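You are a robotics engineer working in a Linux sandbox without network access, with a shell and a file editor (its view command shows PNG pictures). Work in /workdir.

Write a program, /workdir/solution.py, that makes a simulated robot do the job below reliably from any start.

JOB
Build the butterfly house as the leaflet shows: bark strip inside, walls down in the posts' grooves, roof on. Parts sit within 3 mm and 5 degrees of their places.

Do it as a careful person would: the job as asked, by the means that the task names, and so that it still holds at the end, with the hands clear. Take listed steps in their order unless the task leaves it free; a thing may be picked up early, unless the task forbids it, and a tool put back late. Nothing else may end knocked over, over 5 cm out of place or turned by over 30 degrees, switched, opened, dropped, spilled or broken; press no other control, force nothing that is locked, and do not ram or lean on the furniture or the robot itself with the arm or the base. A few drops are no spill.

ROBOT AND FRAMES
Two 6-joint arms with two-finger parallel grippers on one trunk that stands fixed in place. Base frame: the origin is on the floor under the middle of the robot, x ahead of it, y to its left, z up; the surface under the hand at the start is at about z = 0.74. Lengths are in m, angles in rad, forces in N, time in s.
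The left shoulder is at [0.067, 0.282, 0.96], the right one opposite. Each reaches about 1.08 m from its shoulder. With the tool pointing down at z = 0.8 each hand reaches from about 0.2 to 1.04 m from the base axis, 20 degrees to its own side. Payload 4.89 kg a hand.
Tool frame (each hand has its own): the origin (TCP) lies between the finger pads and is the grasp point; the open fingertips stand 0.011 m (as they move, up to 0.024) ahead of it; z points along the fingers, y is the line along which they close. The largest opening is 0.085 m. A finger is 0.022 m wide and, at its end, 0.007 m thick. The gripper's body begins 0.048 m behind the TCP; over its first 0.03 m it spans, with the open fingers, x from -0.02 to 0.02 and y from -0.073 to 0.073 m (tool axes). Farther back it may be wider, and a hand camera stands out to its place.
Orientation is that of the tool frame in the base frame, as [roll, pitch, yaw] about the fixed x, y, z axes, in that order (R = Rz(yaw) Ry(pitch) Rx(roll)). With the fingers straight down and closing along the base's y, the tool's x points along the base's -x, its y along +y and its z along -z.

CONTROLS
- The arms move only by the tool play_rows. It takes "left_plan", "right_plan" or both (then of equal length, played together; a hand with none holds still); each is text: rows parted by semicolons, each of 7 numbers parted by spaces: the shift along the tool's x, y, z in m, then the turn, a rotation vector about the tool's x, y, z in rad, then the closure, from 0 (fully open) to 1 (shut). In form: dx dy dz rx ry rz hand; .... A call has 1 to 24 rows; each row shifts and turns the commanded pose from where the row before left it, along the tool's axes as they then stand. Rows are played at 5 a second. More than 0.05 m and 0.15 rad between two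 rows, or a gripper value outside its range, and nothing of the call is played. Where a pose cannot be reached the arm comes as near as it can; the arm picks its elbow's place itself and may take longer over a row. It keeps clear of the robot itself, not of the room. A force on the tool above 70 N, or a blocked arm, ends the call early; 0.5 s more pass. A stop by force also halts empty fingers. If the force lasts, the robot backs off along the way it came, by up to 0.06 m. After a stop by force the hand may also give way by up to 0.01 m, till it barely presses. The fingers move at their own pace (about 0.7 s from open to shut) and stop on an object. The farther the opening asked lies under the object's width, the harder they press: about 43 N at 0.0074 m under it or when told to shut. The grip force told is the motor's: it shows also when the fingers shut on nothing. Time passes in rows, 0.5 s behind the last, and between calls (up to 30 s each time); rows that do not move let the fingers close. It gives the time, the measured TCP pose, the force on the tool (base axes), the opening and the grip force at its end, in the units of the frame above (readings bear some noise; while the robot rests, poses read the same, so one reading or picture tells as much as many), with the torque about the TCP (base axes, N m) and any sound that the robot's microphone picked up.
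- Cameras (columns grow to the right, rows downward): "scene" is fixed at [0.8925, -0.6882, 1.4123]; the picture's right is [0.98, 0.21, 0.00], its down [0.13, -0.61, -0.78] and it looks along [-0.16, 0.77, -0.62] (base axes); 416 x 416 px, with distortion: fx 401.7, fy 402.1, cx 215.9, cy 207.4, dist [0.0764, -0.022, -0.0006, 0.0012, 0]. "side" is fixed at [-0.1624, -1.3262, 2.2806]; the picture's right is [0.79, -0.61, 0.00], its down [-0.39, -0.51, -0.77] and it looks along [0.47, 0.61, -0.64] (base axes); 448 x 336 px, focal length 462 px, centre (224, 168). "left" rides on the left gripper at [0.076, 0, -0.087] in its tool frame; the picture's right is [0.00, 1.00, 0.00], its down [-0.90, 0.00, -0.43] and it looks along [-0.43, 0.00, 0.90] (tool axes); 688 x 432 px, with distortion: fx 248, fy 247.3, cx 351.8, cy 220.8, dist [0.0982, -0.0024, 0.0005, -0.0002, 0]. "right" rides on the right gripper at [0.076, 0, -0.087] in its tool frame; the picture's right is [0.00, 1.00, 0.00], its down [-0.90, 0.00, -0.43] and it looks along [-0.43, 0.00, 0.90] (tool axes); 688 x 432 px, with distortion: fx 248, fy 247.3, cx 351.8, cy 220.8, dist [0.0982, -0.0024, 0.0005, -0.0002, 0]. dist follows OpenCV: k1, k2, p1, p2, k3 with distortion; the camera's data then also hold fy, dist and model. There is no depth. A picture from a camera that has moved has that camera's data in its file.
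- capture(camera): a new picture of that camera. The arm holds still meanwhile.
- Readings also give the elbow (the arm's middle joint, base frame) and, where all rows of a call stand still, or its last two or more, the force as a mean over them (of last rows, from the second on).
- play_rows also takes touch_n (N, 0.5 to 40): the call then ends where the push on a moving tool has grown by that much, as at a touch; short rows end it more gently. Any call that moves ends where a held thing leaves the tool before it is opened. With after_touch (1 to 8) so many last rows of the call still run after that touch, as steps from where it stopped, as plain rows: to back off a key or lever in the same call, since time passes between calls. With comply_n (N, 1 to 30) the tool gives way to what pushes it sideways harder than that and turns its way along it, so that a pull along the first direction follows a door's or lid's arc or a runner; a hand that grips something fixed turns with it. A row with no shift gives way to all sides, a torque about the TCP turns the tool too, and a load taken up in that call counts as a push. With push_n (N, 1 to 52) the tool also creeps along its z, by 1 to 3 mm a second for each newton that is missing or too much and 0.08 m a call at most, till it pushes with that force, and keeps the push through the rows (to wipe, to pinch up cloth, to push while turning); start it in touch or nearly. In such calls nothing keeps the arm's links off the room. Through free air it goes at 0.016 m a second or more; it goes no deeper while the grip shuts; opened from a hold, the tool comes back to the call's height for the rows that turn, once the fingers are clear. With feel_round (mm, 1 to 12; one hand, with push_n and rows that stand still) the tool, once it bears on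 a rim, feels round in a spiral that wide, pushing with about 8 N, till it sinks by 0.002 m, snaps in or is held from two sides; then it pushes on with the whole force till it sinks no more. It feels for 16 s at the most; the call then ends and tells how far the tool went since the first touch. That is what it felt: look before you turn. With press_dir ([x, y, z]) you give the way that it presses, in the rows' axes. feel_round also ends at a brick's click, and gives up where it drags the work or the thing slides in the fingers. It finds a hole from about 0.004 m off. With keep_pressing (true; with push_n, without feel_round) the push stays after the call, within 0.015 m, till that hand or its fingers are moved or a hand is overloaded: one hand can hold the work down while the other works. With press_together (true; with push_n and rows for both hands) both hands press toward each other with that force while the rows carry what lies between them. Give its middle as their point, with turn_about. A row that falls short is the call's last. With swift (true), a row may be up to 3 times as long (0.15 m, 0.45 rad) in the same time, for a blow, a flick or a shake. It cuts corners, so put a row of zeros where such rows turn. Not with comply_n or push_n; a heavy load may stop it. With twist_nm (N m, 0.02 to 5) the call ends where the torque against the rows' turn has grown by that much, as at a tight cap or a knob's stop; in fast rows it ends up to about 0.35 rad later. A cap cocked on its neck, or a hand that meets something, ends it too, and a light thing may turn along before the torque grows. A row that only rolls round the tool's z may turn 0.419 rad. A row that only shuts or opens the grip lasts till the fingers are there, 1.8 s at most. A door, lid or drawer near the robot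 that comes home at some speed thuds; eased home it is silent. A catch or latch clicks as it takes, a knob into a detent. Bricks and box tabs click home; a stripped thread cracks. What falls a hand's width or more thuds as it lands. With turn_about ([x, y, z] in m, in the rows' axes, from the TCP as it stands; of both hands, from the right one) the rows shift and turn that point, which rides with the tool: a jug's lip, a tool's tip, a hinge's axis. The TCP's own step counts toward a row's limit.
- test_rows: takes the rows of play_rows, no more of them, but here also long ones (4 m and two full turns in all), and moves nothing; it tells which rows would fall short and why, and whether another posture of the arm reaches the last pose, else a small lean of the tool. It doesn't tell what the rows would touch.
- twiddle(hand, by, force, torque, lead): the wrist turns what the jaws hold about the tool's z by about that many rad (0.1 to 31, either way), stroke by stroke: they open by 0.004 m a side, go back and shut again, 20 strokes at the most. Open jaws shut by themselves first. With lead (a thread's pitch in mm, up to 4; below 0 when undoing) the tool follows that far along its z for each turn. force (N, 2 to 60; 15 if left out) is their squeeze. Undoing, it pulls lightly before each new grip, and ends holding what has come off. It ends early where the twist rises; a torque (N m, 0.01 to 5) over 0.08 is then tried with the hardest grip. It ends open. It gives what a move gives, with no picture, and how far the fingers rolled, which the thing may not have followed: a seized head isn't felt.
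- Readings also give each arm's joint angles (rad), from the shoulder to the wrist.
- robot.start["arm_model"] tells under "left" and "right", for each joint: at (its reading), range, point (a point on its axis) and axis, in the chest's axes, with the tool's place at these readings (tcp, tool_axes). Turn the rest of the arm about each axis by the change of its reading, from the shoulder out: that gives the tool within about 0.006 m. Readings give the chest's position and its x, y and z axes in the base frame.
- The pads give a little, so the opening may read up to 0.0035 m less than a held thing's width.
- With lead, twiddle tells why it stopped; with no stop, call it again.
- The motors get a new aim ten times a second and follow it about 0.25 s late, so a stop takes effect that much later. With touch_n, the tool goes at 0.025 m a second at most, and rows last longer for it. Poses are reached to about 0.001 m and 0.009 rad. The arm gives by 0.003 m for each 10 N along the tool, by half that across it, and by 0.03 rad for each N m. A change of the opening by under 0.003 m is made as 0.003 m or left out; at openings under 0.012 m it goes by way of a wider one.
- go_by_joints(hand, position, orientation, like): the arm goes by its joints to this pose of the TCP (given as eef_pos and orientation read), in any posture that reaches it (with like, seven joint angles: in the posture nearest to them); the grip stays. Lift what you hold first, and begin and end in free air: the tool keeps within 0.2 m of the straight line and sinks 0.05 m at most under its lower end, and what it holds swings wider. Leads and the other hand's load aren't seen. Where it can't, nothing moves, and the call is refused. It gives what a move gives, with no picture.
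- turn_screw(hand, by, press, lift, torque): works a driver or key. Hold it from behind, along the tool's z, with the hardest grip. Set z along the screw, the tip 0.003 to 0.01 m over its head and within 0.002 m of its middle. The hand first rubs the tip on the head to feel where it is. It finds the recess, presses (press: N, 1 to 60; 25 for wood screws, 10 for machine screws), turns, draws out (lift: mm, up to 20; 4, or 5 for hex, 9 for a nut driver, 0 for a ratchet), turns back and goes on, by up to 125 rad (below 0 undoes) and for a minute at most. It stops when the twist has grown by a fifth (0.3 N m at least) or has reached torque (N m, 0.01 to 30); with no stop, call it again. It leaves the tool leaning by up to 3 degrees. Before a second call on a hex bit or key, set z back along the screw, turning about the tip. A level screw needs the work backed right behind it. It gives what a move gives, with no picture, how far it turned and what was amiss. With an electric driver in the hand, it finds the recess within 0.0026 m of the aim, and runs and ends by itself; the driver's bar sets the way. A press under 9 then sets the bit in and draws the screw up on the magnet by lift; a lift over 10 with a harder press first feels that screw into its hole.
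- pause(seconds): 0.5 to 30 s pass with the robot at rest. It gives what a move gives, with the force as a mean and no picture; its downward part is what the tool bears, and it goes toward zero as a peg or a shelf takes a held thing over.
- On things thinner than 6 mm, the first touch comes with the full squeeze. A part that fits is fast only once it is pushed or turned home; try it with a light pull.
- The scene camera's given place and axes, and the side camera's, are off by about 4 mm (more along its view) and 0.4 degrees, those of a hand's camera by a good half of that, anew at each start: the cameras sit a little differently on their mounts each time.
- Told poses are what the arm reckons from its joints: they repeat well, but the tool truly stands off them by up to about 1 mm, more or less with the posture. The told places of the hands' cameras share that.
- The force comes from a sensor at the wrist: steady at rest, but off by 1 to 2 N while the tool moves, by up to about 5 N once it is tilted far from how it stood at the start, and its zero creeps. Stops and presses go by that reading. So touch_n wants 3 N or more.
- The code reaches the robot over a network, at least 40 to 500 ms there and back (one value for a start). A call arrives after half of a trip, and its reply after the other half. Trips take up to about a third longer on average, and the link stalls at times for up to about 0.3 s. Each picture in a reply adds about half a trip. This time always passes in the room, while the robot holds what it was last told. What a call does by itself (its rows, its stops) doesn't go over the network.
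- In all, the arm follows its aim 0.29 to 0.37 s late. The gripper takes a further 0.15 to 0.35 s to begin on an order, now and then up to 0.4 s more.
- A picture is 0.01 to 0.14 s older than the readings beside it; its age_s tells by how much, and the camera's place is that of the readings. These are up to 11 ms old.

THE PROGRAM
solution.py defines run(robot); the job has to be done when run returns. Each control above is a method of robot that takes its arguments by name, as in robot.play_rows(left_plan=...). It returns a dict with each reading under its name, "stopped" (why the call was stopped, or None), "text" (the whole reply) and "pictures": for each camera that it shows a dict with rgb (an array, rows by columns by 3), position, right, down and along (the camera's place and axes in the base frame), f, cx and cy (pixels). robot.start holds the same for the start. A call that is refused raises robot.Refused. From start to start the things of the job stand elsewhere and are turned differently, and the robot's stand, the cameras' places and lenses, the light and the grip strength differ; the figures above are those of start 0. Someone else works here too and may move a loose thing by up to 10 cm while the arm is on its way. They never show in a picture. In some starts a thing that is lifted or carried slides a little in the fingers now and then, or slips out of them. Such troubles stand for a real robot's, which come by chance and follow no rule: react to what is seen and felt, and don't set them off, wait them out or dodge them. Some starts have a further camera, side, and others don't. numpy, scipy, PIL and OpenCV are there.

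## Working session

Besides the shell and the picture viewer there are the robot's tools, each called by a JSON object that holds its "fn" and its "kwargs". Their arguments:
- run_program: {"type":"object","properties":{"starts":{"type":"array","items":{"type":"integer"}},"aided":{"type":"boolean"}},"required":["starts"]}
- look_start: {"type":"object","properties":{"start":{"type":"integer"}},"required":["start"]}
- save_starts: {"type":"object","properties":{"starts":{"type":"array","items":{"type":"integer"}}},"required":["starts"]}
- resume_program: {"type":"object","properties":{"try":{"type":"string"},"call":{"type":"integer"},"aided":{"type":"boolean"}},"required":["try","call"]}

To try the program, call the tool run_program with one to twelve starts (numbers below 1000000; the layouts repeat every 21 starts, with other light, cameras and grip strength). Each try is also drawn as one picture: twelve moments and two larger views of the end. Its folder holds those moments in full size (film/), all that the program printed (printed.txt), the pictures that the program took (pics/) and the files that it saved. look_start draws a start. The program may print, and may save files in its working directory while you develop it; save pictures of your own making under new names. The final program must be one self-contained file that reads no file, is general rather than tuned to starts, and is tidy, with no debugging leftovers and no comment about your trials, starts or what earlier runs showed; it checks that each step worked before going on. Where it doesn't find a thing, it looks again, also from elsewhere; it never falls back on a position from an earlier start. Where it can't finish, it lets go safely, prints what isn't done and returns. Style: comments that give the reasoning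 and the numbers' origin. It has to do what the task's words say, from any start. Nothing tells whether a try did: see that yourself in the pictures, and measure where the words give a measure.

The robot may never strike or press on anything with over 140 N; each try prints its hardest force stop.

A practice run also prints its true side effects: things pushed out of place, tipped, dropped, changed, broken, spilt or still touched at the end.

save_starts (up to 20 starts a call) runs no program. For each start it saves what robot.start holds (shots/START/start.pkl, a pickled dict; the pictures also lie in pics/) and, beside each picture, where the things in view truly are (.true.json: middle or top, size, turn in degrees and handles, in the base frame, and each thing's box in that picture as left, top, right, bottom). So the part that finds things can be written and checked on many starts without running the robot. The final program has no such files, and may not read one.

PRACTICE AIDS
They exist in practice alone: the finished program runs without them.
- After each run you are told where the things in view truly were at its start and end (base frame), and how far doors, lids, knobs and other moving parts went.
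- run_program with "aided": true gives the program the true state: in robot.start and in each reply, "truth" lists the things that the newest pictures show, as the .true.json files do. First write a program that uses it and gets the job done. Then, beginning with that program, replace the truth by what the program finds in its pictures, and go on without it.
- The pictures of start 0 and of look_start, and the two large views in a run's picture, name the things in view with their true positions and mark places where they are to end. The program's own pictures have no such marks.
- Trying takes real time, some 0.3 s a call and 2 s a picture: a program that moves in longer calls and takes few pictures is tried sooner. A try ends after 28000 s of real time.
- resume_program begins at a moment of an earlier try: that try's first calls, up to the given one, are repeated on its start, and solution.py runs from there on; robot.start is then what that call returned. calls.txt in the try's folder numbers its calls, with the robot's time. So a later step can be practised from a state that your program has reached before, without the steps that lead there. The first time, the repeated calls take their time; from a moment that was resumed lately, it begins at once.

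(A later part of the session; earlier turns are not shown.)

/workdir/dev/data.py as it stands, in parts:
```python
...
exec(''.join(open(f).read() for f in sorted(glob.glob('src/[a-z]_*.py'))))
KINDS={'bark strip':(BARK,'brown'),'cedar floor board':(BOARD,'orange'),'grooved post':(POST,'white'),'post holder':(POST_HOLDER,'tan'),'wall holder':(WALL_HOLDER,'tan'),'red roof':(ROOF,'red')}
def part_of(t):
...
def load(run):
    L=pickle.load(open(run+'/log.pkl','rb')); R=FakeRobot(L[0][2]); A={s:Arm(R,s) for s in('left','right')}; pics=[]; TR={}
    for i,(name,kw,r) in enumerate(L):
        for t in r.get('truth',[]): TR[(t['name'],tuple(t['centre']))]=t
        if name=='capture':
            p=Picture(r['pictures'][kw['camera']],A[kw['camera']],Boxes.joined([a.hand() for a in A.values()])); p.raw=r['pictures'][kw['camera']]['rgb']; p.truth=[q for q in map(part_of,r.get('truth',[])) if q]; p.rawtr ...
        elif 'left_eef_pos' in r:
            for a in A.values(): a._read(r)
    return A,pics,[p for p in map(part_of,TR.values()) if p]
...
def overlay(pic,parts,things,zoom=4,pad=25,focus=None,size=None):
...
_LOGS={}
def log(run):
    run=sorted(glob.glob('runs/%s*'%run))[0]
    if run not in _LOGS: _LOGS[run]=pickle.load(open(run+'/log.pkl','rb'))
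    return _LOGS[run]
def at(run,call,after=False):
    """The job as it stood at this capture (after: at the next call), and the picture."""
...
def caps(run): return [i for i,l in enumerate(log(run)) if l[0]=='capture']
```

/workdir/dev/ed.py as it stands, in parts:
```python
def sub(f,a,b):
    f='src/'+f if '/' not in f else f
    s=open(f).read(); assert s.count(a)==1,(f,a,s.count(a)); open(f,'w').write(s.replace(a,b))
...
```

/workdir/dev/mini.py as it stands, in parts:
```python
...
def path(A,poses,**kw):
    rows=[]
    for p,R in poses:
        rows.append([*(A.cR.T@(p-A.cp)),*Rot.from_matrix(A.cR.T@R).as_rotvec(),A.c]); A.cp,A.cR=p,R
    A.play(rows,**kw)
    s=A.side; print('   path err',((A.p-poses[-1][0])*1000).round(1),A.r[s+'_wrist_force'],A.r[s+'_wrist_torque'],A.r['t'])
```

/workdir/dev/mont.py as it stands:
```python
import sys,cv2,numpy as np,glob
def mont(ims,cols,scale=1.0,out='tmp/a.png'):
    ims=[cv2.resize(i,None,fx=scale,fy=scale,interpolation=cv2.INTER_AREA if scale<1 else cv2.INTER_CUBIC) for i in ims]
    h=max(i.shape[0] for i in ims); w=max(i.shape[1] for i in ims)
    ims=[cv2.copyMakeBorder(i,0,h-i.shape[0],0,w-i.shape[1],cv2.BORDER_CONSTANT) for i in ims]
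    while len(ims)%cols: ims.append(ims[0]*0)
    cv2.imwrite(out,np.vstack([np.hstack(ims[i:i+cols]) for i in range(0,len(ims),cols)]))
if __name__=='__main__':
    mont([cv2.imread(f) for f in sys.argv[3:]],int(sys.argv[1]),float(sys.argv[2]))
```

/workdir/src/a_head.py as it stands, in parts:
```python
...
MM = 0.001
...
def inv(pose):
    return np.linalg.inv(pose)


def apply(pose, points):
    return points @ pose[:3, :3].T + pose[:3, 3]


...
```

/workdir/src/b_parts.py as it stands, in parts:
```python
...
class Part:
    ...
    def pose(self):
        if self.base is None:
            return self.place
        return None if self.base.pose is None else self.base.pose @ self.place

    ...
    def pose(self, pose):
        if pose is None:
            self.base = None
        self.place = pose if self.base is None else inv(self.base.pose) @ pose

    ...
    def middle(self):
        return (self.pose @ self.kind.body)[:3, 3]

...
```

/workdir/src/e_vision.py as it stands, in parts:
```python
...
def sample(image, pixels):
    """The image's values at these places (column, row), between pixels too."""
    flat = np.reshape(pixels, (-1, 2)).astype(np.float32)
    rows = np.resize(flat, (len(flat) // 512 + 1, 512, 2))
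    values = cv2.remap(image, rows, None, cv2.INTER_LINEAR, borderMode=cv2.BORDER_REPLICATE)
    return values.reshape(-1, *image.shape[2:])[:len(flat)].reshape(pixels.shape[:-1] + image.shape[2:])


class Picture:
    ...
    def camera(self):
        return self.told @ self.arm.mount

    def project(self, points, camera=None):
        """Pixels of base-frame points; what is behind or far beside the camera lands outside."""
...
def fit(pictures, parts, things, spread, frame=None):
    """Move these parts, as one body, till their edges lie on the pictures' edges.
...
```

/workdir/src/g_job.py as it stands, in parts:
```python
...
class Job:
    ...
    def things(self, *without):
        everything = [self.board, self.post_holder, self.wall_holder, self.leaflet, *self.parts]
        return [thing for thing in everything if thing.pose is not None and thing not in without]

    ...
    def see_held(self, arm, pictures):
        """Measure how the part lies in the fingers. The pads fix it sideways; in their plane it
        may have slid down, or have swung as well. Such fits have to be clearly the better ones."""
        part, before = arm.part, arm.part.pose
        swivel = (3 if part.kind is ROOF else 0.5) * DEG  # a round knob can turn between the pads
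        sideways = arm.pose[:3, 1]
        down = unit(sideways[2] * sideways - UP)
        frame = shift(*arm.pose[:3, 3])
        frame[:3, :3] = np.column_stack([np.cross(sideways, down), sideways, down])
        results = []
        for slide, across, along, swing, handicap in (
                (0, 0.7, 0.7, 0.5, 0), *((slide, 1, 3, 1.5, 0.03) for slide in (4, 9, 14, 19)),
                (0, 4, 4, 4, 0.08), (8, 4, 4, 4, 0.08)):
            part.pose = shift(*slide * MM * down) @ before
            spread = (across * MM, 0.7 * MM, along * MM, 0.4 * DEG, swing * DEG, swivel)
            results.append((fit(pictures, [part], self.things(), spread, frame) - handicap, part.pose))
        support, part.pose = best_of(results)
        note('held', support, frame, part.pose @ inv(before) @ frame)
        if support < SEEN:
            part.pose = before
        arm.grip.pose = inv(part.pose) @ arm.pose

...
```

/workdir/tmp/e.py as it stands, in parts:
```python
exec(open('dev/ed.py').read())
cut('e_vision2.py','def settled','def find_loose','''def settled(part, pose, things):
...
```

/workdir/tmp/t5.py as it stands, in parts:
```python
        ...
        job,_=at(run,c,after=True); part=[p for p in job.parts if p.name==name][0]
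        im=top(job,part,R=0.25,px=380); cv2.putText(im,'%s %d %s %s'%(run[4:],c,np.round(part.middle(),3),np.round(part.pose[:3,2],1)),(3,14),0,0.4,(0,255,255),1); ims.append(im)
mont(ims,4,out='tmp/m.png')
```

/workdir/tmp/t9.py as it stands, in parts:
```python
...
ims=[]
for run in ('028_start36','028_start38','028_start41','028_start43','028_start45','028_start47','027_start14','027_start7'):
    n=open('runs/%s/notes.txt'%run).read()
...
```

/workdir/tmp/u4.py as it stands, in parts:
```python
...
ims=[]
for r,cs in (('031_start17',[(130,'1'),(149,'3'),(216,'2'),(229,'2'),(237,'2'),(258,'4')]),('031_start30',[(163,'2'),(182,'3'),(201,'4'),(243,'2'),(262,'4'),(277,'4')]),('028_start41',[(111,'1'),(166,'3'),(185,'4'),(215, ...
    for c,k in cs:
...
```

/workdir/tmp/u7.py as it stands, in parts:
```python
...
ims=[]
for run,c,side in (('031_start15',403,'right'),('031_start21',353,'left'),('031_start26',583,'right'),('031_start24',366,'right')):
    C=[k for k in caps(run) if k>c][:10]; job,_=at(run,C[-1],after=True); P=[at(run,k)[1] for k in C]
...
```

```bash
cd /workdir && grep -h "again" runs/032*/notes.txt | cut -c1-700; echo; grep -h "again" runs/031*/notes.txt runs/028*/notes.txt | grep -v "^yellow wall right cost [01].[0-9] w 6 z \[ 0.2[345]" | cut -c1-600
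```

```text
yellow wall right cost 0.0 w 6 z [ 0.26  0.   -0.97] [1. 0.]@194; yellow  0.75 [0.4 0.0 0.0 0.1 -0.0 0.2]; w 0.7; held 0.71 [-0.2 -0.6 0.2 0.2 0.1 0.2]; floor b 0.71 [0.8 -0.2 0.3 0.0 0.0 -0.0]; peck -3.6 -0.2 h -9.1; peck 0.7 0.5 h -17.8; home 1 14.1 F [ 0.4 -0.2  2.2]; again; held 0.72 [-0.4 -0.0 -0.2 -0.0 -0.2 -0.1]; floor b 0.76 [-0.2 -0.1 0.1 0.0 0.0 -0.0]; peck -4.2 -0.0 h -9.1; peck 2.1 -0.3 h -18.6; home 0 -0.7 F [0.4 0.2 6. ]; floor b 0.76 [-0.1 -0.1 -0.1 0.0 0.0 0.1]; yellow  0.94 [0.0 0.0 0.6 -0.0 0.0 -0.1]; 
green wall 2 right cost 0.7 w 6 z [ 0.26  0.   -0.97] [1. 0.]@187; green w 0.89 [-0.7 -0.5 0.0 -0.2 0.0 -0.1]; w 1.2; held 0.78 [-0.7 0.1 -0.3 -0.2 -0.0 -0.5]; floor b 0.79 [0.3 -0.4 0.4 0.0 0.0 -0.0]; peck -3.5 0.6 h -8.9; peck 0.6 -0.8 h -17.3; home 1 85.4 F [ 0.2 -1.4  0.2]; again; held 0.80 [-0.0 -0.2 0.1 0.0 0.2 -0.1]; floor b 0.79 [-0.3 0.1 0.1 0.0 0.0 -0.0]; peck -3.1 -0.7 h -9.2; peck 1.0 0.0 h -18.7; home 1 0.2 F [ 0.3 -1.8  1.3]; floor b 0.76 [0.1 0.2 -0.3 0.0 0.0 -0.1]; green w 0.79 [0.0 0.0 0.1 -0.1 0.0 -0.6]; 
post 4 left cost 0.6 w 24 z [-0.   -0.5  -0.87] [1. 1.]@104; post ho 0.83 [0.2 0.1 -0.2 0.0 0.0 -0.0]; w 0.2; held 0.55 [0.7 0.2 -5.5 -0.0 2.0 -0.0]; floor b 0.64 [-0.3 0.2 0.2 0.0 0.0 0.1]; touch 1 err 4.7 F 1.2; again; held 0.55 [0.0 0.1 -0.2 -0.0 0.0 0.0]; floor b 0.67 [-0.1 -0.0 0.2 0.0 0.0 0.2]; touch 1 err 4.6 F 1.1; again; held 0.55 [0.1 0.0 0.3 0.0 -0.0 -0.0]; floor b 0.66 [0.1 -0.1 -0.1 0.0 0.0 -0.0]; touch 1 err 4.6 F 0.9; again; held 0.55 [-0.1 -0.2 0.4 -0.0 0.2 0.0]; floor b 0.64 [-0.2 -0.3 -0.2 0.0 0.0 0.0]; 
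green wall 2 right cost 0.9 w 6 z [ 0.  0. -1.] [1. 0.]@167; green w 0.84 [-1.0 0.2 -0.1 0.1 0.1 0.4]; w 0.9; held 0.86 [0.3 0.2 13.0 -0.2 -0.4 -0.1]; floor b 0.78 [-0.5 0.6 0.2 0.0 0.0 0.1]; peck -4.0 -0.3 h -9.9; peck 1.0 -0.3 h -18.7; home 1 28.8 F [0.3 0.3 0.3]; again; held 0.88 [0.2 -0.3 -0.1 0.1 0.2 0.0]; floor b 0.79 [-0.3 0.5 -0.0 0.0 0.0 -0.1]; peck -4.3 -0.1 h -10.2; peck 1.9 -0.1 h -18.1; home 1 -0.8 F [0.7 0.2 1.1]; floor b 0.78 [-0.2 -0.4 -0.1 0.0 0.0 0.1]; green w 0.84 [0.0 -0.1 -0.1 0.2 0.0 0.2]; 
yellow wall right cost 0.0 w 6 z [ 0.26  0.   -0.97] [1. 0.]@195; yellow  0.76 [0.8 0.1 0.1 0.1 -0.0 -0.0]; w 0.7; held 0.73 [-0.0 -0.3 0.3 0.0 -0.1 0.1]; floor b 0.77 [0.1 0.1 0.1 0.0 0.0 0.0]; peck -3.0 0.0 h -9.3; peck 0.7 0.0 h -17.7; home 1 58.8 F [-0.1  0.3 -0.7]; again; held 0.69 [0.2 0.1 -0.8 -0.0 0.7 -0.4]; floor b 0.73 [-0.0 -0.2 -0.3 0.0 0.0 0.1]; peck -2.6 0.4 h -8.4; peck 1.1 -0.6 h -12.1; peck 1.7 1.0 h -18.0; home 1 0.2 F [0.3 0.2 0.5]; floor b 0.73 [-0.1 -0.0 0.2 0.0 0.0 0.0]; yellow  0.84 [-0.0 -0.1 0.7 0.2 0.0 -0.3]; 

yellow wall right cost 0.0 w 6 z [ 0.26  0.   -0.97] [-1.  0.]@441; yellow  0.78 [-0.2 -0.4 -0.0 -0.1 -0.0 -0.2]; w 1.0; held 0.75 [0.2 0.3 -0.1 -0.1 -0.2 -0.1]; floor b 0.77 [0.9 -0.4 -0.1 0.0 0.0 0.0]; peck 3.8 -0.0 h -7.8; peck -1.5 -0.5 h -8.6; peck -1.6 1.1 h -8.8; peck -2.5 -0.8 h -9.0; peck -4.3 -0.6 h -17.9; home 1 31.6 F [-0.1 -0.6 -0.1]; again; held 0.44 [0.1 -0.1 0.3 0.1 0.1 0.3]; floor b 0.10 [1.1 2.6 -0.2 0.0 0.0 0.2]; 
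green wall 2 left cost 1.3 w 6 z [-0.42  0.   -0.91] [1. 0.]@404; green w 0.86 [0.7 -0.0 -0.1 -0.1 0.0 -0.0]; w 0.4; held 0.79 [-0.6 0.4 0.3 0.0 -0.3 -0.1]; green w 0.88 [-1.5 -0.3 0.3 -0.2 0.6 0.1]; held 0.74 [0.3 0.6 -0.2 0.0 0.2 0.0]; floor b 0.75 [-0.1 0.5 -1.0 0.0 0.0 -0.1]; peck -3.4 -0.6 h -8.2; peck 0.2 0.4 h -18.2; home 1 84.6 F [-0.6 -0.9  0.8]; again; held 0.74 [-0.0 0.2 -0.4 -0.0 1.0 -0.1]; floor b 0.79 [0.0 0.1 0.1 0.0 0.0 -0.0]; peck -3.2 0.1 h -8.2; peck 0.8 -0.4 h -17.6; home 1 29.2 F [ 0.4 -0.7 -0.7]; again; held 0.75 [-0.1 0.1 -0.5 0.1 1.0 0.0]; floor b 0.77 [0.2 -0.1 -0.0 0.
green wall 1 right cost 2.2 w 6 z [-0.64  0.   -0.77] [1. 0.]@360; green w 0.80 [0.3 -0.4 -0.3 -0.4 -0.3 0.1]; w 1.1; held 0.71 [0.1 -0.2 -0.3 -0.0 0.3 -0.2]; floor b 0.70 [0.7 -0.3 -0.5 0.0 0.0 0.2]; peck -2.8 0.8 h -9.4; peck 0.7 -1.3 h -10.1; peck 2.7 1.5 h -10.2; peck 2.9 -1.5 h -10.0; peck 3.6 0.1 h -10.2; again; held 0.74 [1.5 0.3 -0.3 0.1 -0.6 0.1]; floor b 0.66 [-0.2 -0.1 -0.2 0.0 0.0 -0.1]; peck -3.0 0.0 h -9.3; peck 0.4 0.2 h -18.1; home 1 0.2 F [2.3 1.  2.8]; floor b 0.71 [-0.2 -0.4 0.6 0.0 0.0 0.0]; green w 0.64 [-0.0 0.1 -3.9 -0.2 -0.0 0.4]; 
blue wall right cost 0.5 w 6 z [-0.26  0.   -0.97] [1. 0.]@331; blue wa 0.85 [-0.4 -0.1 -0.2 -0.1 0.2 -0.1]; w -0.5; held 0.83 [0.8 -0.4 -0.4 0.0 -0.1 0.1]; blue wa 0.90 [0.7 0.5 0.3 -0.2 0.1 0.0]; held 0.67 [-0.0 0.3 -0.1 0.1 -0.0 -0.0]; blue wa 0.83 [-0.6 0.4 -0.5 0.1 -0.5 0.3]; held 0.69 [0.3 -0.7 6.5 -0.0 -0.1 0.0]; floor b 0.67 [-0.4 -0.4 0.2 0.0 0.0 0.1]; peck -2.9 -0.5 h -2.9; peck -4.4 1.9 h -2.9; peck -4.0 -1.1 h -3.0; again; held 0.73 [-0.1 -0.0 -0.1 -0.0 0.1 0.0]; floor b 0.67 [0.4 -0.1 -0.2 0.0 0.0 -0.0]; peck -3.3 -0.4 h -2.7; peck -3.4 1.5 h -2.7; peck -4.3 -1.3 h -3.0; again; he
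blue wall right cost 0.5 w 6 z [-0.26 -0.   -0.96] [1. 0.]@419; held 0.69 [0.2 -0.1 3.9 -0.2 -0.5 -0.1]; floor b 0.68 [-0.6 -0.5 0.2 0.0 0.0 0.0]; peck -3.2 0.5 h -10.7; peck 1.3 -0.4 h -17.9; home 1 4.8 F [-0.4 -0.2 -0.4]; again; held 0.74 [2.0 0.4 -0.4 0.0 -1.1 -0.1]; floor b 0.66 [0.3 0.1 0.7 0.0 0.0 0.0]; peck -3.4 0.4 h -9.6; peck 1.9 0.2 h -17.4; home 1 3.6 F [-0.8 -0.8  0.1]; again; held 0.78 [0.2 -0.2 0.3 -0.0 -0.0 -0.1]; floor b 0.70 [0.2 0.0 -0.4 0.0 0.0 -0.0]; peck -3.0 -0.5 h -1.5; peck -4.3 1.1 h -1.0; peck -3.7 -1.3 h -1.5; again; held 0.77 [0.2 -0.1 -0.1 0.0 0.0 0.1]; floor b 0.
green wall 2 right cost 1.1 w 6 z [ 0.57  0.   -0.82] [1. 0.]@430; green w 0.85 [-0.6 -0.4 -0.0 0.1 -0.0 0.1]; w 1.1; held 0.81 [-0.5 -0.2 0.1 0.1 -0.1 -0.2]; floor b 0.76 [0.2 -0.9 0.2 0.0 0.0 -0.1]; peck -3.9 0.6 h -8.5; peck 1.3 -0.4 h -18.3; home 1 84.2 F [1.5 0.9 1.3]; again; held 0.82 [-0.4 -0.2 -0.5 -0.1 0.6 0.1]; floor b 0.75 [0.2 -0.1 -0.1 0.0 0.0 0.0]; peck -3.6 -0.0 h -8.3; peck 1.0 0.2 h -17.6; home 1 0.3 F [1.4 1.3 2. ]; floor b 0.72 [-0.2 0.4 -0.3 0.0 0.0 -0.0]; green w 0.70 [-0.0 -0.1 -0.2 0.2 -0.0 -0.3]; 
post 1 left cost 0.2 w 24 z [-0.5   0.   -0.87] [-1. -1.]@45; post ho 0.74 [0.2 -0.1 0.3 0.0 0.0 0.0]; w 0.5; held 0.68 [-0.1 0.3 2.0 0.1 -1.2 0.0]; floor b 0.72 [0.1 -0.1 0.4 0.0 0.0 0.2]; touch 1 err -0.4 F 0.0; slide 0 h -1.8 F [-0.2 -1.   0.4]; again; held 0.57 [-0.2 -0.1 -1.1 0.4 2.4 -0.1]; floor b 0.63 [-1.1 1.2 -0.2 0.0 0.0 0.2]; touch 1 err 0.5 F 1.2; slide 0 h -2.0 F [ 0.  -2.1 -1.5]; again; held 0.59 [0.8 0.1 -0.5 0.1 1.9 -0.1]; floor b 0.62 [-2.5 1.4 -0.2 0.0 0.0 1.5]; touch 1 err 0.5 F 0.5; slide 1 h -8.1 F [ 0.3 -2.2 -0.7]; home 1 0.7 F [ 0.4 -2.2  0.1]; floor b 0.62 [-2.3 -0.3 0.
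green wall 1 right cost 0.9 w 6 z [ 0.  0. -1.] [-1.  0.]@146; green w 0.87 [0.7 0.0 -0.0 0.1 0.0 -0.3]; w -0.3; held 0.83 [0.2 -0.1 -0.3 -0.0 0.0 -0.0]; floor b 0.73 [0.1 -0.0 -0.2 0.0 0.0 -0.0]; peck 3.1 -0.2 h -8.4; peck -0.1 0.6 h -12.1; peck -2.9 0.4 h -12.6; peck -2.8 -0.8 h -18.0; home 1 85.3 F [0.2 0.1 1.1]; again; held 0.88 [0.3 0.1 0.1 -0.0 -0.3 -0.0]; floor b 0.71 [0.1 -0.5 0.6 0.0 0.0 -0.1]; peck 4.2 -0.0 h -9.2; peck -1.1 -0.3 h -18.8; home 1 -0.1 F [0.5 1.1 1.7]; floor b 0.74 [0.1 -0.5 0.1 0.0 0.0 -0.2]; green w 0.83 [-0.0 0.0 0.1 -0.1 0.0 0.3]; 
```

```bash
cd /workdir && cat > tmp/u9.py <<'E'
exec(open('dev/data.py').read())
NOTE=lambda t:print(t)
r='032_start56'; L=log(r)
for i in range(104,132):
    n,kw,x=L[i]; s=''
    if n=='play_rows':
        k=[k for k in kw if k.endswith('plan')][0]; side=k.split('_')[0]
        s='%s rows %d %s pos %s open %s F %s stop %s'%(side,kw[k].count(';')+1,{a:b for a,b in kw.items() if a!=k},x[side+'_eef_pos'],x[side+'_opening'],x[side+'_wrist_force'],(x['stopped'] or '')[:70])
    else: s=str([(t['centre'],t.get('tilt'),t['foot_top_z']) for t in x.get('truth',[]) if 'grooved' in t['name'] and t['centre'][2]>0.83])
    print(i,n,s)
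ims=[]
for c in [c for c in caps(r) if 108<c<130][:2]:
  for after in (False,True):
    job,p=at(r,c,after); part=job.arms[0].part
    print(c,after,part.middle(),part.pose[:3,3])
    ims.append(cv2.resize(overlay(p,[part],job.things(),size=600),(450,600)))
mont(ims,4,1,'tmp/a.png')
E
python tmp/u9.py
```

```text
104 capture []
105 play_rows left rows 15 {} pos [0.9483, 0.2722, 0.9401] open 0.0849 F [0.4, -0.8, 0.9] stop 
106 capture []
107 play_rows left rows 2 {} pos [0.9483, 0.2721, 0.94] open 0.0345 F [0.4, -0.9, 1.3] stop 
108 play_rows left rows 10 {'touch_n': 12} pos [0.9544, 0.2393, 0.8818] open 0.0345 F [1.1, -1.2, 1.5] stop 
109 play_rows left rows 3 {} pos [0.9544, 0.2393, 0.8817] open 0.0345 F [0.7, -1.1, 1.2] stop 
110 play_rows left rows 2 {} pos [0.9544, 0.2394, 0.8817] open 0.024 F [0.8, -1.4, 1.6] stop 
111 play_rows left rows 3 {'touch_n': 20} pos [0.9545, 0.2394, 0.9051] open 0.024 F [0.4, -0.6, 0.9] stop 
112 play_rows left rows 3 {} pos [0.9545, 0.2394, 0.905] open 0.024 F [-0.1, -1.0, 1.0] stop 
113 play_rows left rows 23 {} pos [0.886, -0.0155, 0.9162] open 0.024 F [1.3, 0.0, 0.0] stop 
114 capture [([0.893, -0.025, 0.858], 11, [0.789, 0.928])]
115 play_rows left rows 3 {'touch_n': 12} pos [0.8831, -0.0173, 0.8851] open 0.024 F [1.9, -0.4, -0.5] stop 
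116 play_rows left rows 13 {'touch_n': 3.5} pos [0.8847, -0.0182, 0.8838] open 0.024 F [2.4, 0.1, 0.7] stop stopped in row 4 (left hand): the force on the tool changed by as much
117 play_rows left rows 3 {'touch_n': 20} pos [0.8843, -0.0182, 0.9108] open 0.024 F [1.9, -0.3, -0.4] stop 
118 play_rows left rows 3 {} pos [0.8842, -0.0182, 0.9106] open 0.024 F [2.0, -0.6, -0.5] stop 
119 capture [([0.894, -0.028, 0.853], 13, [0.784, 0.923])]
120 play_rows left rows 3 {'touch_n': 12} pos [0.8837, -0.0176, 0.8849] open 0.024 F [2.0, 0.1, 0.1] stop 
121 play_rows left rows 13 {'touch_n': 3.5} pos [0.8855, -0.0187, 0.8837] open 0.024 F [1.8, 0.0, 1.2] stop stopped in row 5 (left hand): the force on the tool changed by as much
122 play_rows left rows 3 {'touch_n': 20} pos [0.8849, -0.0183, 0.9109] open 0.024 F [1.5, -0.6, -0.9] stop 
123 play_rows left rows 3 {} pos [0.8849, -0.0183, 0.9108] open 0.024 F [1.5, -0.5, -0.6] stop 
124 capture [([0.894, -0.028, 0.853], 13, [0.784, 0.923])]
125 play_rows left rows 3 {'touch_n': 12} pos [0.8829, -0.018, 0.8853] open 0.024 F [2.3, 0.0, 0.0] stop 
126 play_rows left rows 13 {'touch_n': 3.5} pos [0.8849, -0.0187, 0.8839] open 0.024 F [1.9, -0.5, 0.9] stop stopped in row 4 (left hand): the force on the tool changed by as much
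127 play_rows left rows 3 {'touch_n': 20} pos [0.8849, -0.0187, 0.9105] open 0.024 F [2.0, -0.1, -1.3] stop 
128 play_rows left rows 3 {} pos [0.8849, -0.0187, 0.9104] open 0.024 F [1.7, 0.2, -1.0] stop 
129 capture [([0.894, -0.028, 0.853], 12, [0.783, 0.922])]
130 play_rows left rows 3 {'touch_n': 12} pos [0.8831, -0.017, 0.8865] open 0.0 F [1.9, -0.3, -0.2] stop stopped in row 2 (left hand): the held thing left the tool; the comman
131 play_rows left rows 2 {} pos [0.8831, -0.017, 0.8863] open 0.0108 F [1.9, -0.5, 0.1] stop 
114 False [ 0.89 -0.02  0.87] [ 0.9  -0.04  0.79]
114 True [ 0.89 -0.02  0.87] [ 0.89 -0.03  0.8 ]
119 False [ 0.89 -0.03  0.87] [ 0.9  -0.04  0.79]
119 True [ 0.89 -0.03  0.87] [ 0.9  -0.04  0.79]
```

View /workdir/tmp/a.png

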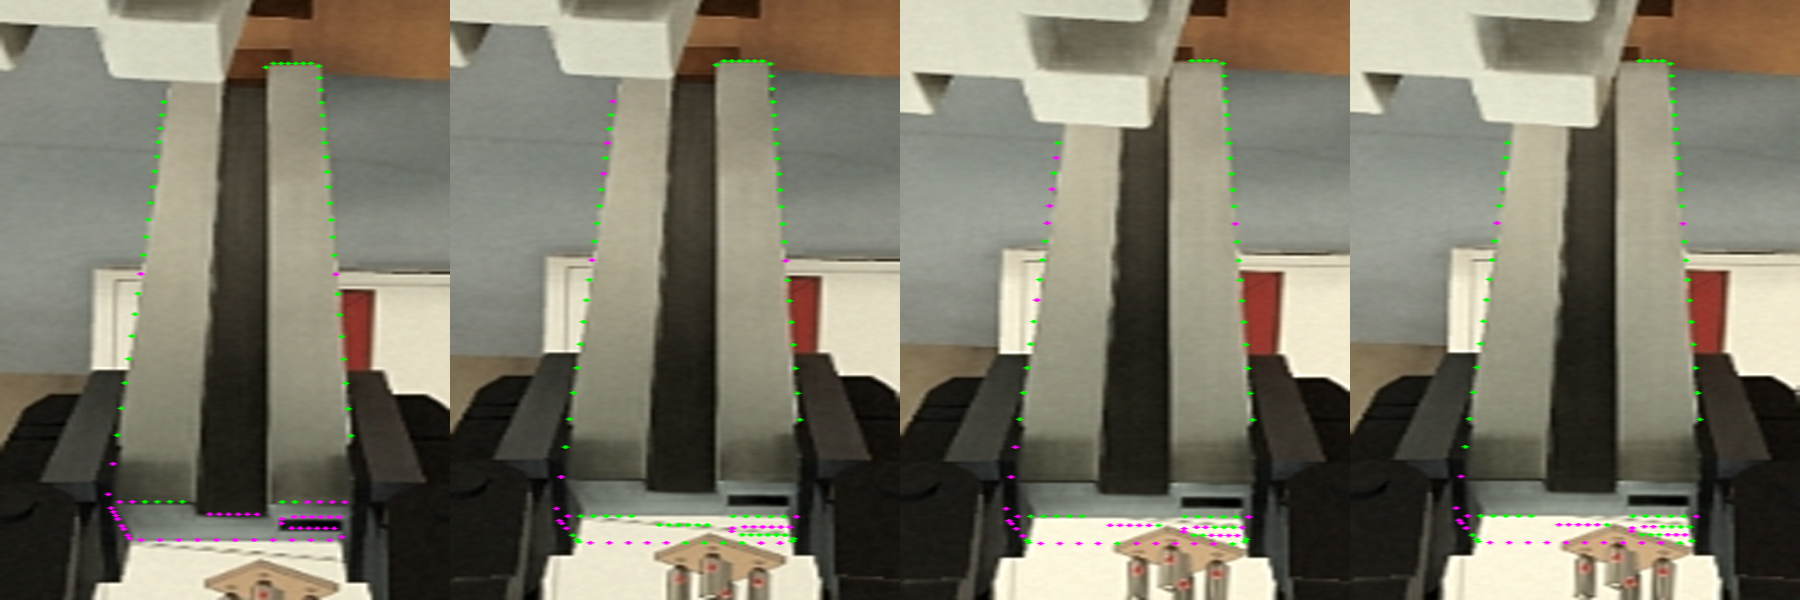

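```bash
cd /workdir && cat > tmp/e1.py <<'E'
exec(open('dev/ed.py').read())
sub('g_job.py','''            results.append((fit(pictures, [part], self.things(), spread, frame) - handicap, part.pose))
''','''            support = fit(pictures, [part], self.things(), spread, frame)
            risen = max(0, (apply(before @ inv(part.pose), frame[:3, 3]) - frame[:3, 3]) @ down - 2 * MM)
            results.append((support - handicap - risen / (20 * MM), part.pose))
''')
sub('g_job.py','''may have slid down, or have swung as well. Such fits have to be clearly the better ones."""''','''may have slid down, or have swung as well. Such fits have to be clearly the better ones,
        and even more so one that has it risen."""''')
E
python tmp/e1.py; cat > tmp/u10.py <<'E'
exec(open('dev/data.py').read())
NOTE=lambda t:print(t)
job,p=at('032_start56',114); job.see_held(job.arms[0],[p])
for r in sorted(glob.glob('runs/02[4-9]*')+glob.glob('runs/03[0-1]*')):
    if not os.path.exists(r+'/log.pkl') or 'stray blue' not in open(r+'/notes.txt').read(): continue
    L=log(r[5:]); T=[(i,t.get('tilt',0),t['centre'][2]) for i,l in enumerate(L) for t in l[2].get('truth',[]) if 'blue' in t['name']]
    seq=[]
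    for i,a,z in T:
        if not seq or abs(seq[-1][1]-a)>15: seq.append((i,a,z))
    print(r,seq); _LOGS.clear()
E
python tmp/u10.py
```

```text
held 0.55 [-0.1 0.1 -0.4 -0.1 0.1 0.0]
runs/027_start14 [(0, 0, 0.807), (257, 90, 0.78), (308, 121, 0.992), (324, 168, 0.995)]
runs/027_start2 [(0, 0, 0.807), (560, 16, 0.838), (563, 0, 0.819), (582, 18, 0.84), (586, 2, 0.82)]
runs/027_start7 [(0, 0, 0.807), (285, 90, 1.04), (301, 173, 0.962)]
runs/031_start17 [(0, 0, 0.807), (268, 90, 0.81), (318, 66, 0.992), (319, 11, 1.018)]
runs/031_start25 [(0, 0, 0.807)]
runs/031_start29 [(0, 0, 0.807)]
runs/031_start30 [(0, 0, 0.807), (294, 108, 0.761), (340, 156, 1.0), (341, 137, 1.011), (370, 175, 0.955)]
```

```bash
cd /workdir && cat > tmp/u11.py <<'E'
exec(open('dev/data.py').read())
ims=[]
for r,lo,hi in (('027_start14',296,335),('027_start7',270,312),('031_start30',328,375),('031_start17',309,325)):
    row=[]
    for c in [c for c in caps(r) if lo<c<hi]:
        job,p=at(r,c,True); w=job.walls[0]
        if w.pose is None: continue
        eye=p.camera[:3,3]; cor=apply(w.pose,np.array([(x,0,z) for x in(-39.5,39.5) for z in (0,119)])*MM)
        d=np.linalg.norm(cor-eye,axis=1); 
        if d.min()>0.2: continue
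        im=p.raw[...,::-1].copy(); 
        for k in (0,2): cv2.circle(im,tuple(p.project(cor[k:k+1])[0].astype(int).tolist()),9,(0,0,255),1)
        cv2.putText(im,'%s %d %s'%(r[-2:],c,np.round(d,2)),(5,25),0,0.8,(0,255,255),2)
        row.append(im[:400,100:600])
    ims+=(row+[np.zeros((400,500,3),np.uint8)]*5)[:5]; _LOGS.clear()
mont(ims,5,0.76,'tmp/a.png')
E
python tmp/u11.py
```

```text
(no output)
```

View /workdir/tmp/a.png

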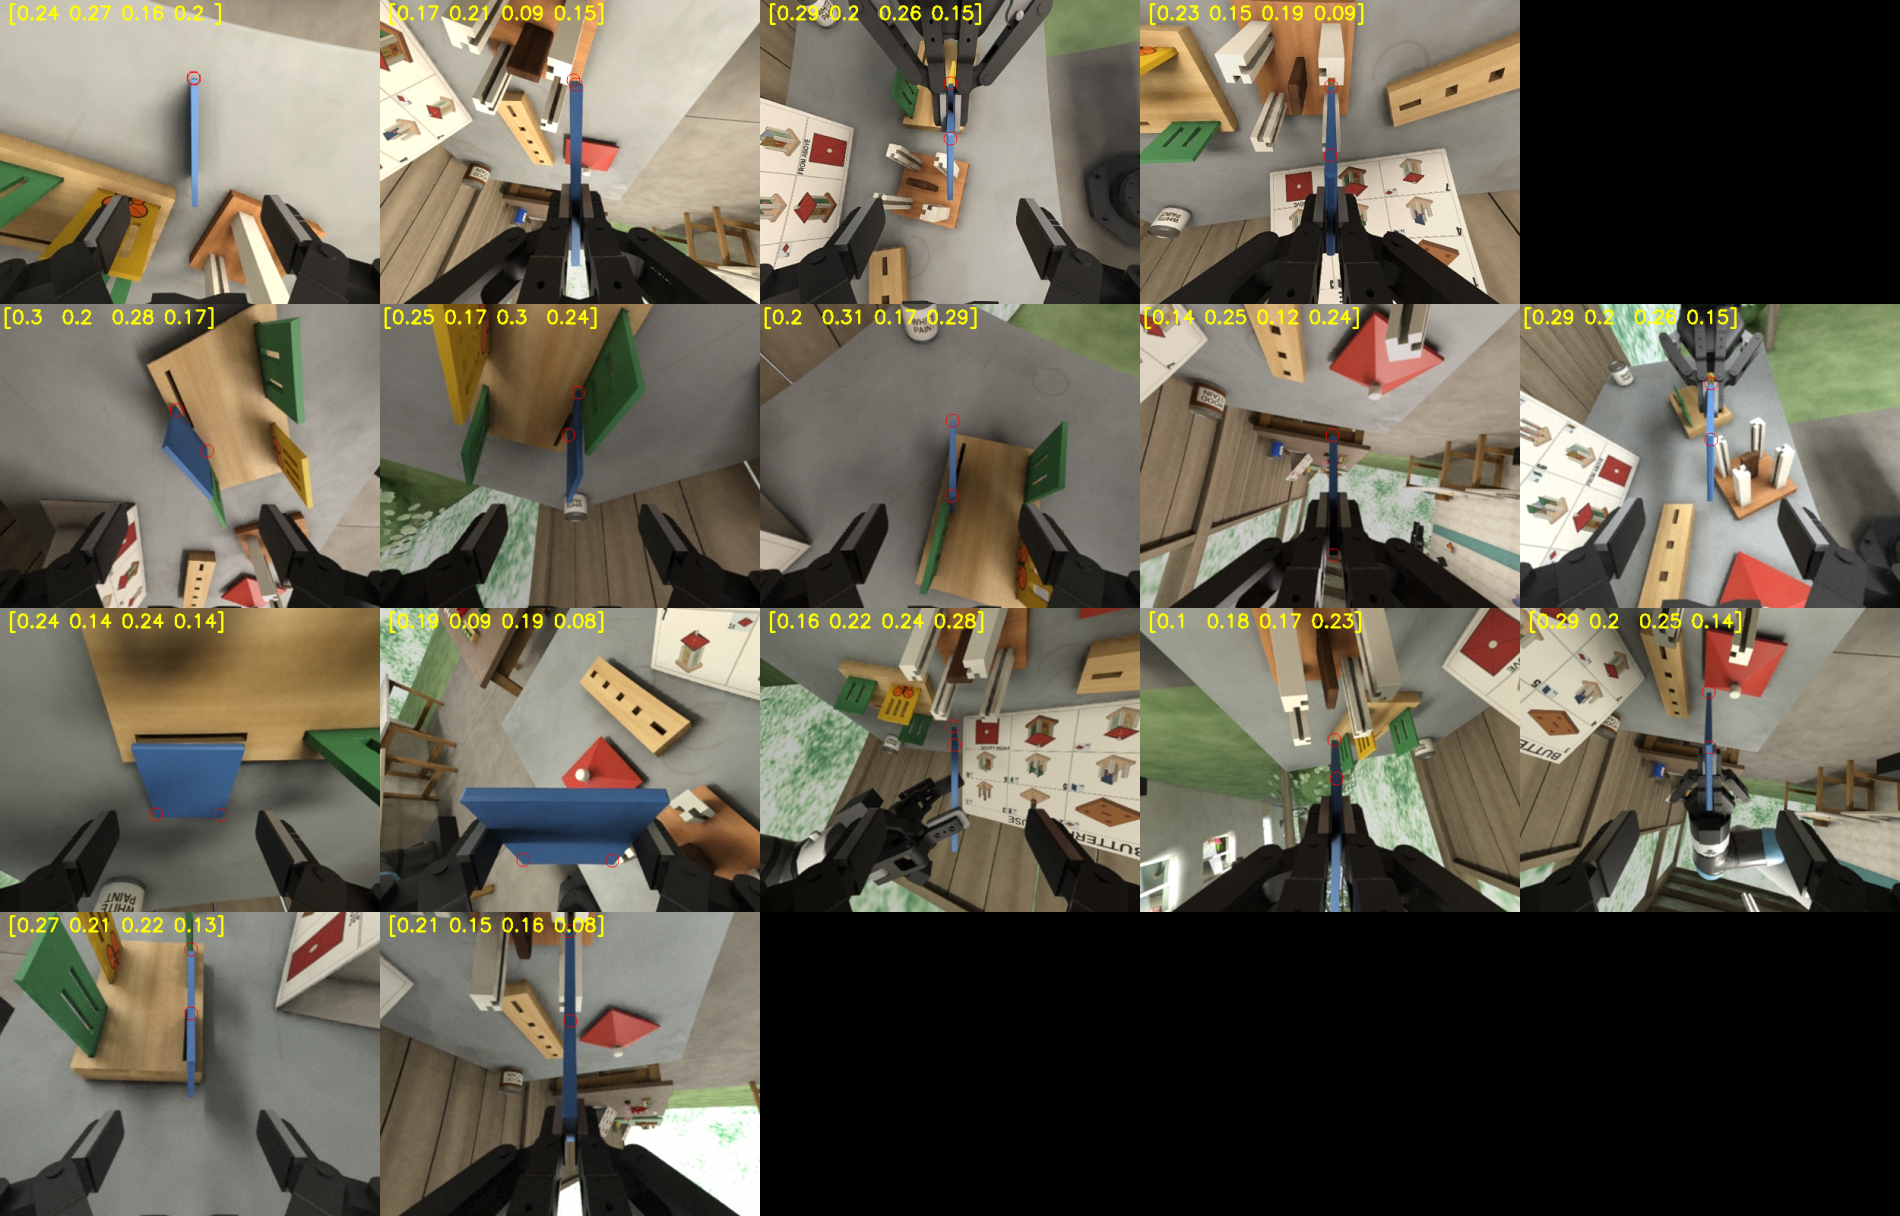

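```bash
cd /workdir && cat > tmp/u12.py <<'E'
exec(open('dev/data.py').read())
out=[]
for r in ['027_start14','027_start7','031_start30','031_start17','031_start21','031_start26','032_start50','032_start52','032_start53','032_start54','028_start41','028_start43']:
    L=log(r)
    for c in caps(r):
        if c+1>=len(L): continue
        st=L[c+1][2].get('state'); side=L[c][1]['camera']
        last=next(L[i][2] for i in range(c,-1,-1) if 'left_eef_pos' in L[i][2]); tcp=np.array(last[side+'_eef_pos'])
        for k in ('blue wall','green wall 1','green wall 2','yellow wall')[:1]:
            p,b=st['poses'][k]
            if p is None or (b and st['poses'][b][0] is None): continue
            p=p if b is None else st['poses'][b][0]@p
            if np.linalg.norm(apply(p,np.array([0,0,0.118]))-tcp)>0.07: continue
            job,pic=at(r,c,True); loc=apply(inv(p),pic.camera[:3,3])
            if abs(loc[1])>0.006: continue
            T=[t for t in pic.rawtruth if 'blue' in t['name']]
            tilt=T[0].get('tilt',0) if T else -1
            wrong=abs(tilt-np.degrees(np.arccos(np.clip(p[2,2],-1,1))))>30 if T else None
            s=np.sign(loc[0])
            g=np.stack(np.meshgrid(np.arange(-6,6.01,0.1),s*np.arange(45,-45,-0.3)),-1)
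            pts=apply(p,np.dstack([g[...,1],g[...,0],np.full(g.shape[:2],119.)])*MM)
            im=sample(pic.raw,pic.project(pts))
            out.append((r,c,wrong,'held' if st['arms'][side][1] else 'seat' if b=='floor board' else 'hold' if b else 'free',im,pic.raw,pic.project(pts),loc))
    _LOGS.clear()
pickle.dump(out,open('tmp/edges.pkl','wb'))
ims=[]
for r,c,wrong,typ,im,*_ in out:
    im=np.ascontiguousarray(np.clip(im[...,::-1]*1.3,0,255).astype(np.uint8)); cv2.putText(im,'%s %d'%(r[-2:],c),(2,14),0,0.5,(0,255,255),1); cv2.putText(im,typ+(' WRONG' if wrong else ' ?' if wrong is None else ''),(2,292),0,0.5,(0,0,255),2); ims.append(im)
print(len(ims)); mont(ims,15,1,'tmp/a.png')
E
python tmp/u12.py
```

```text
63
```

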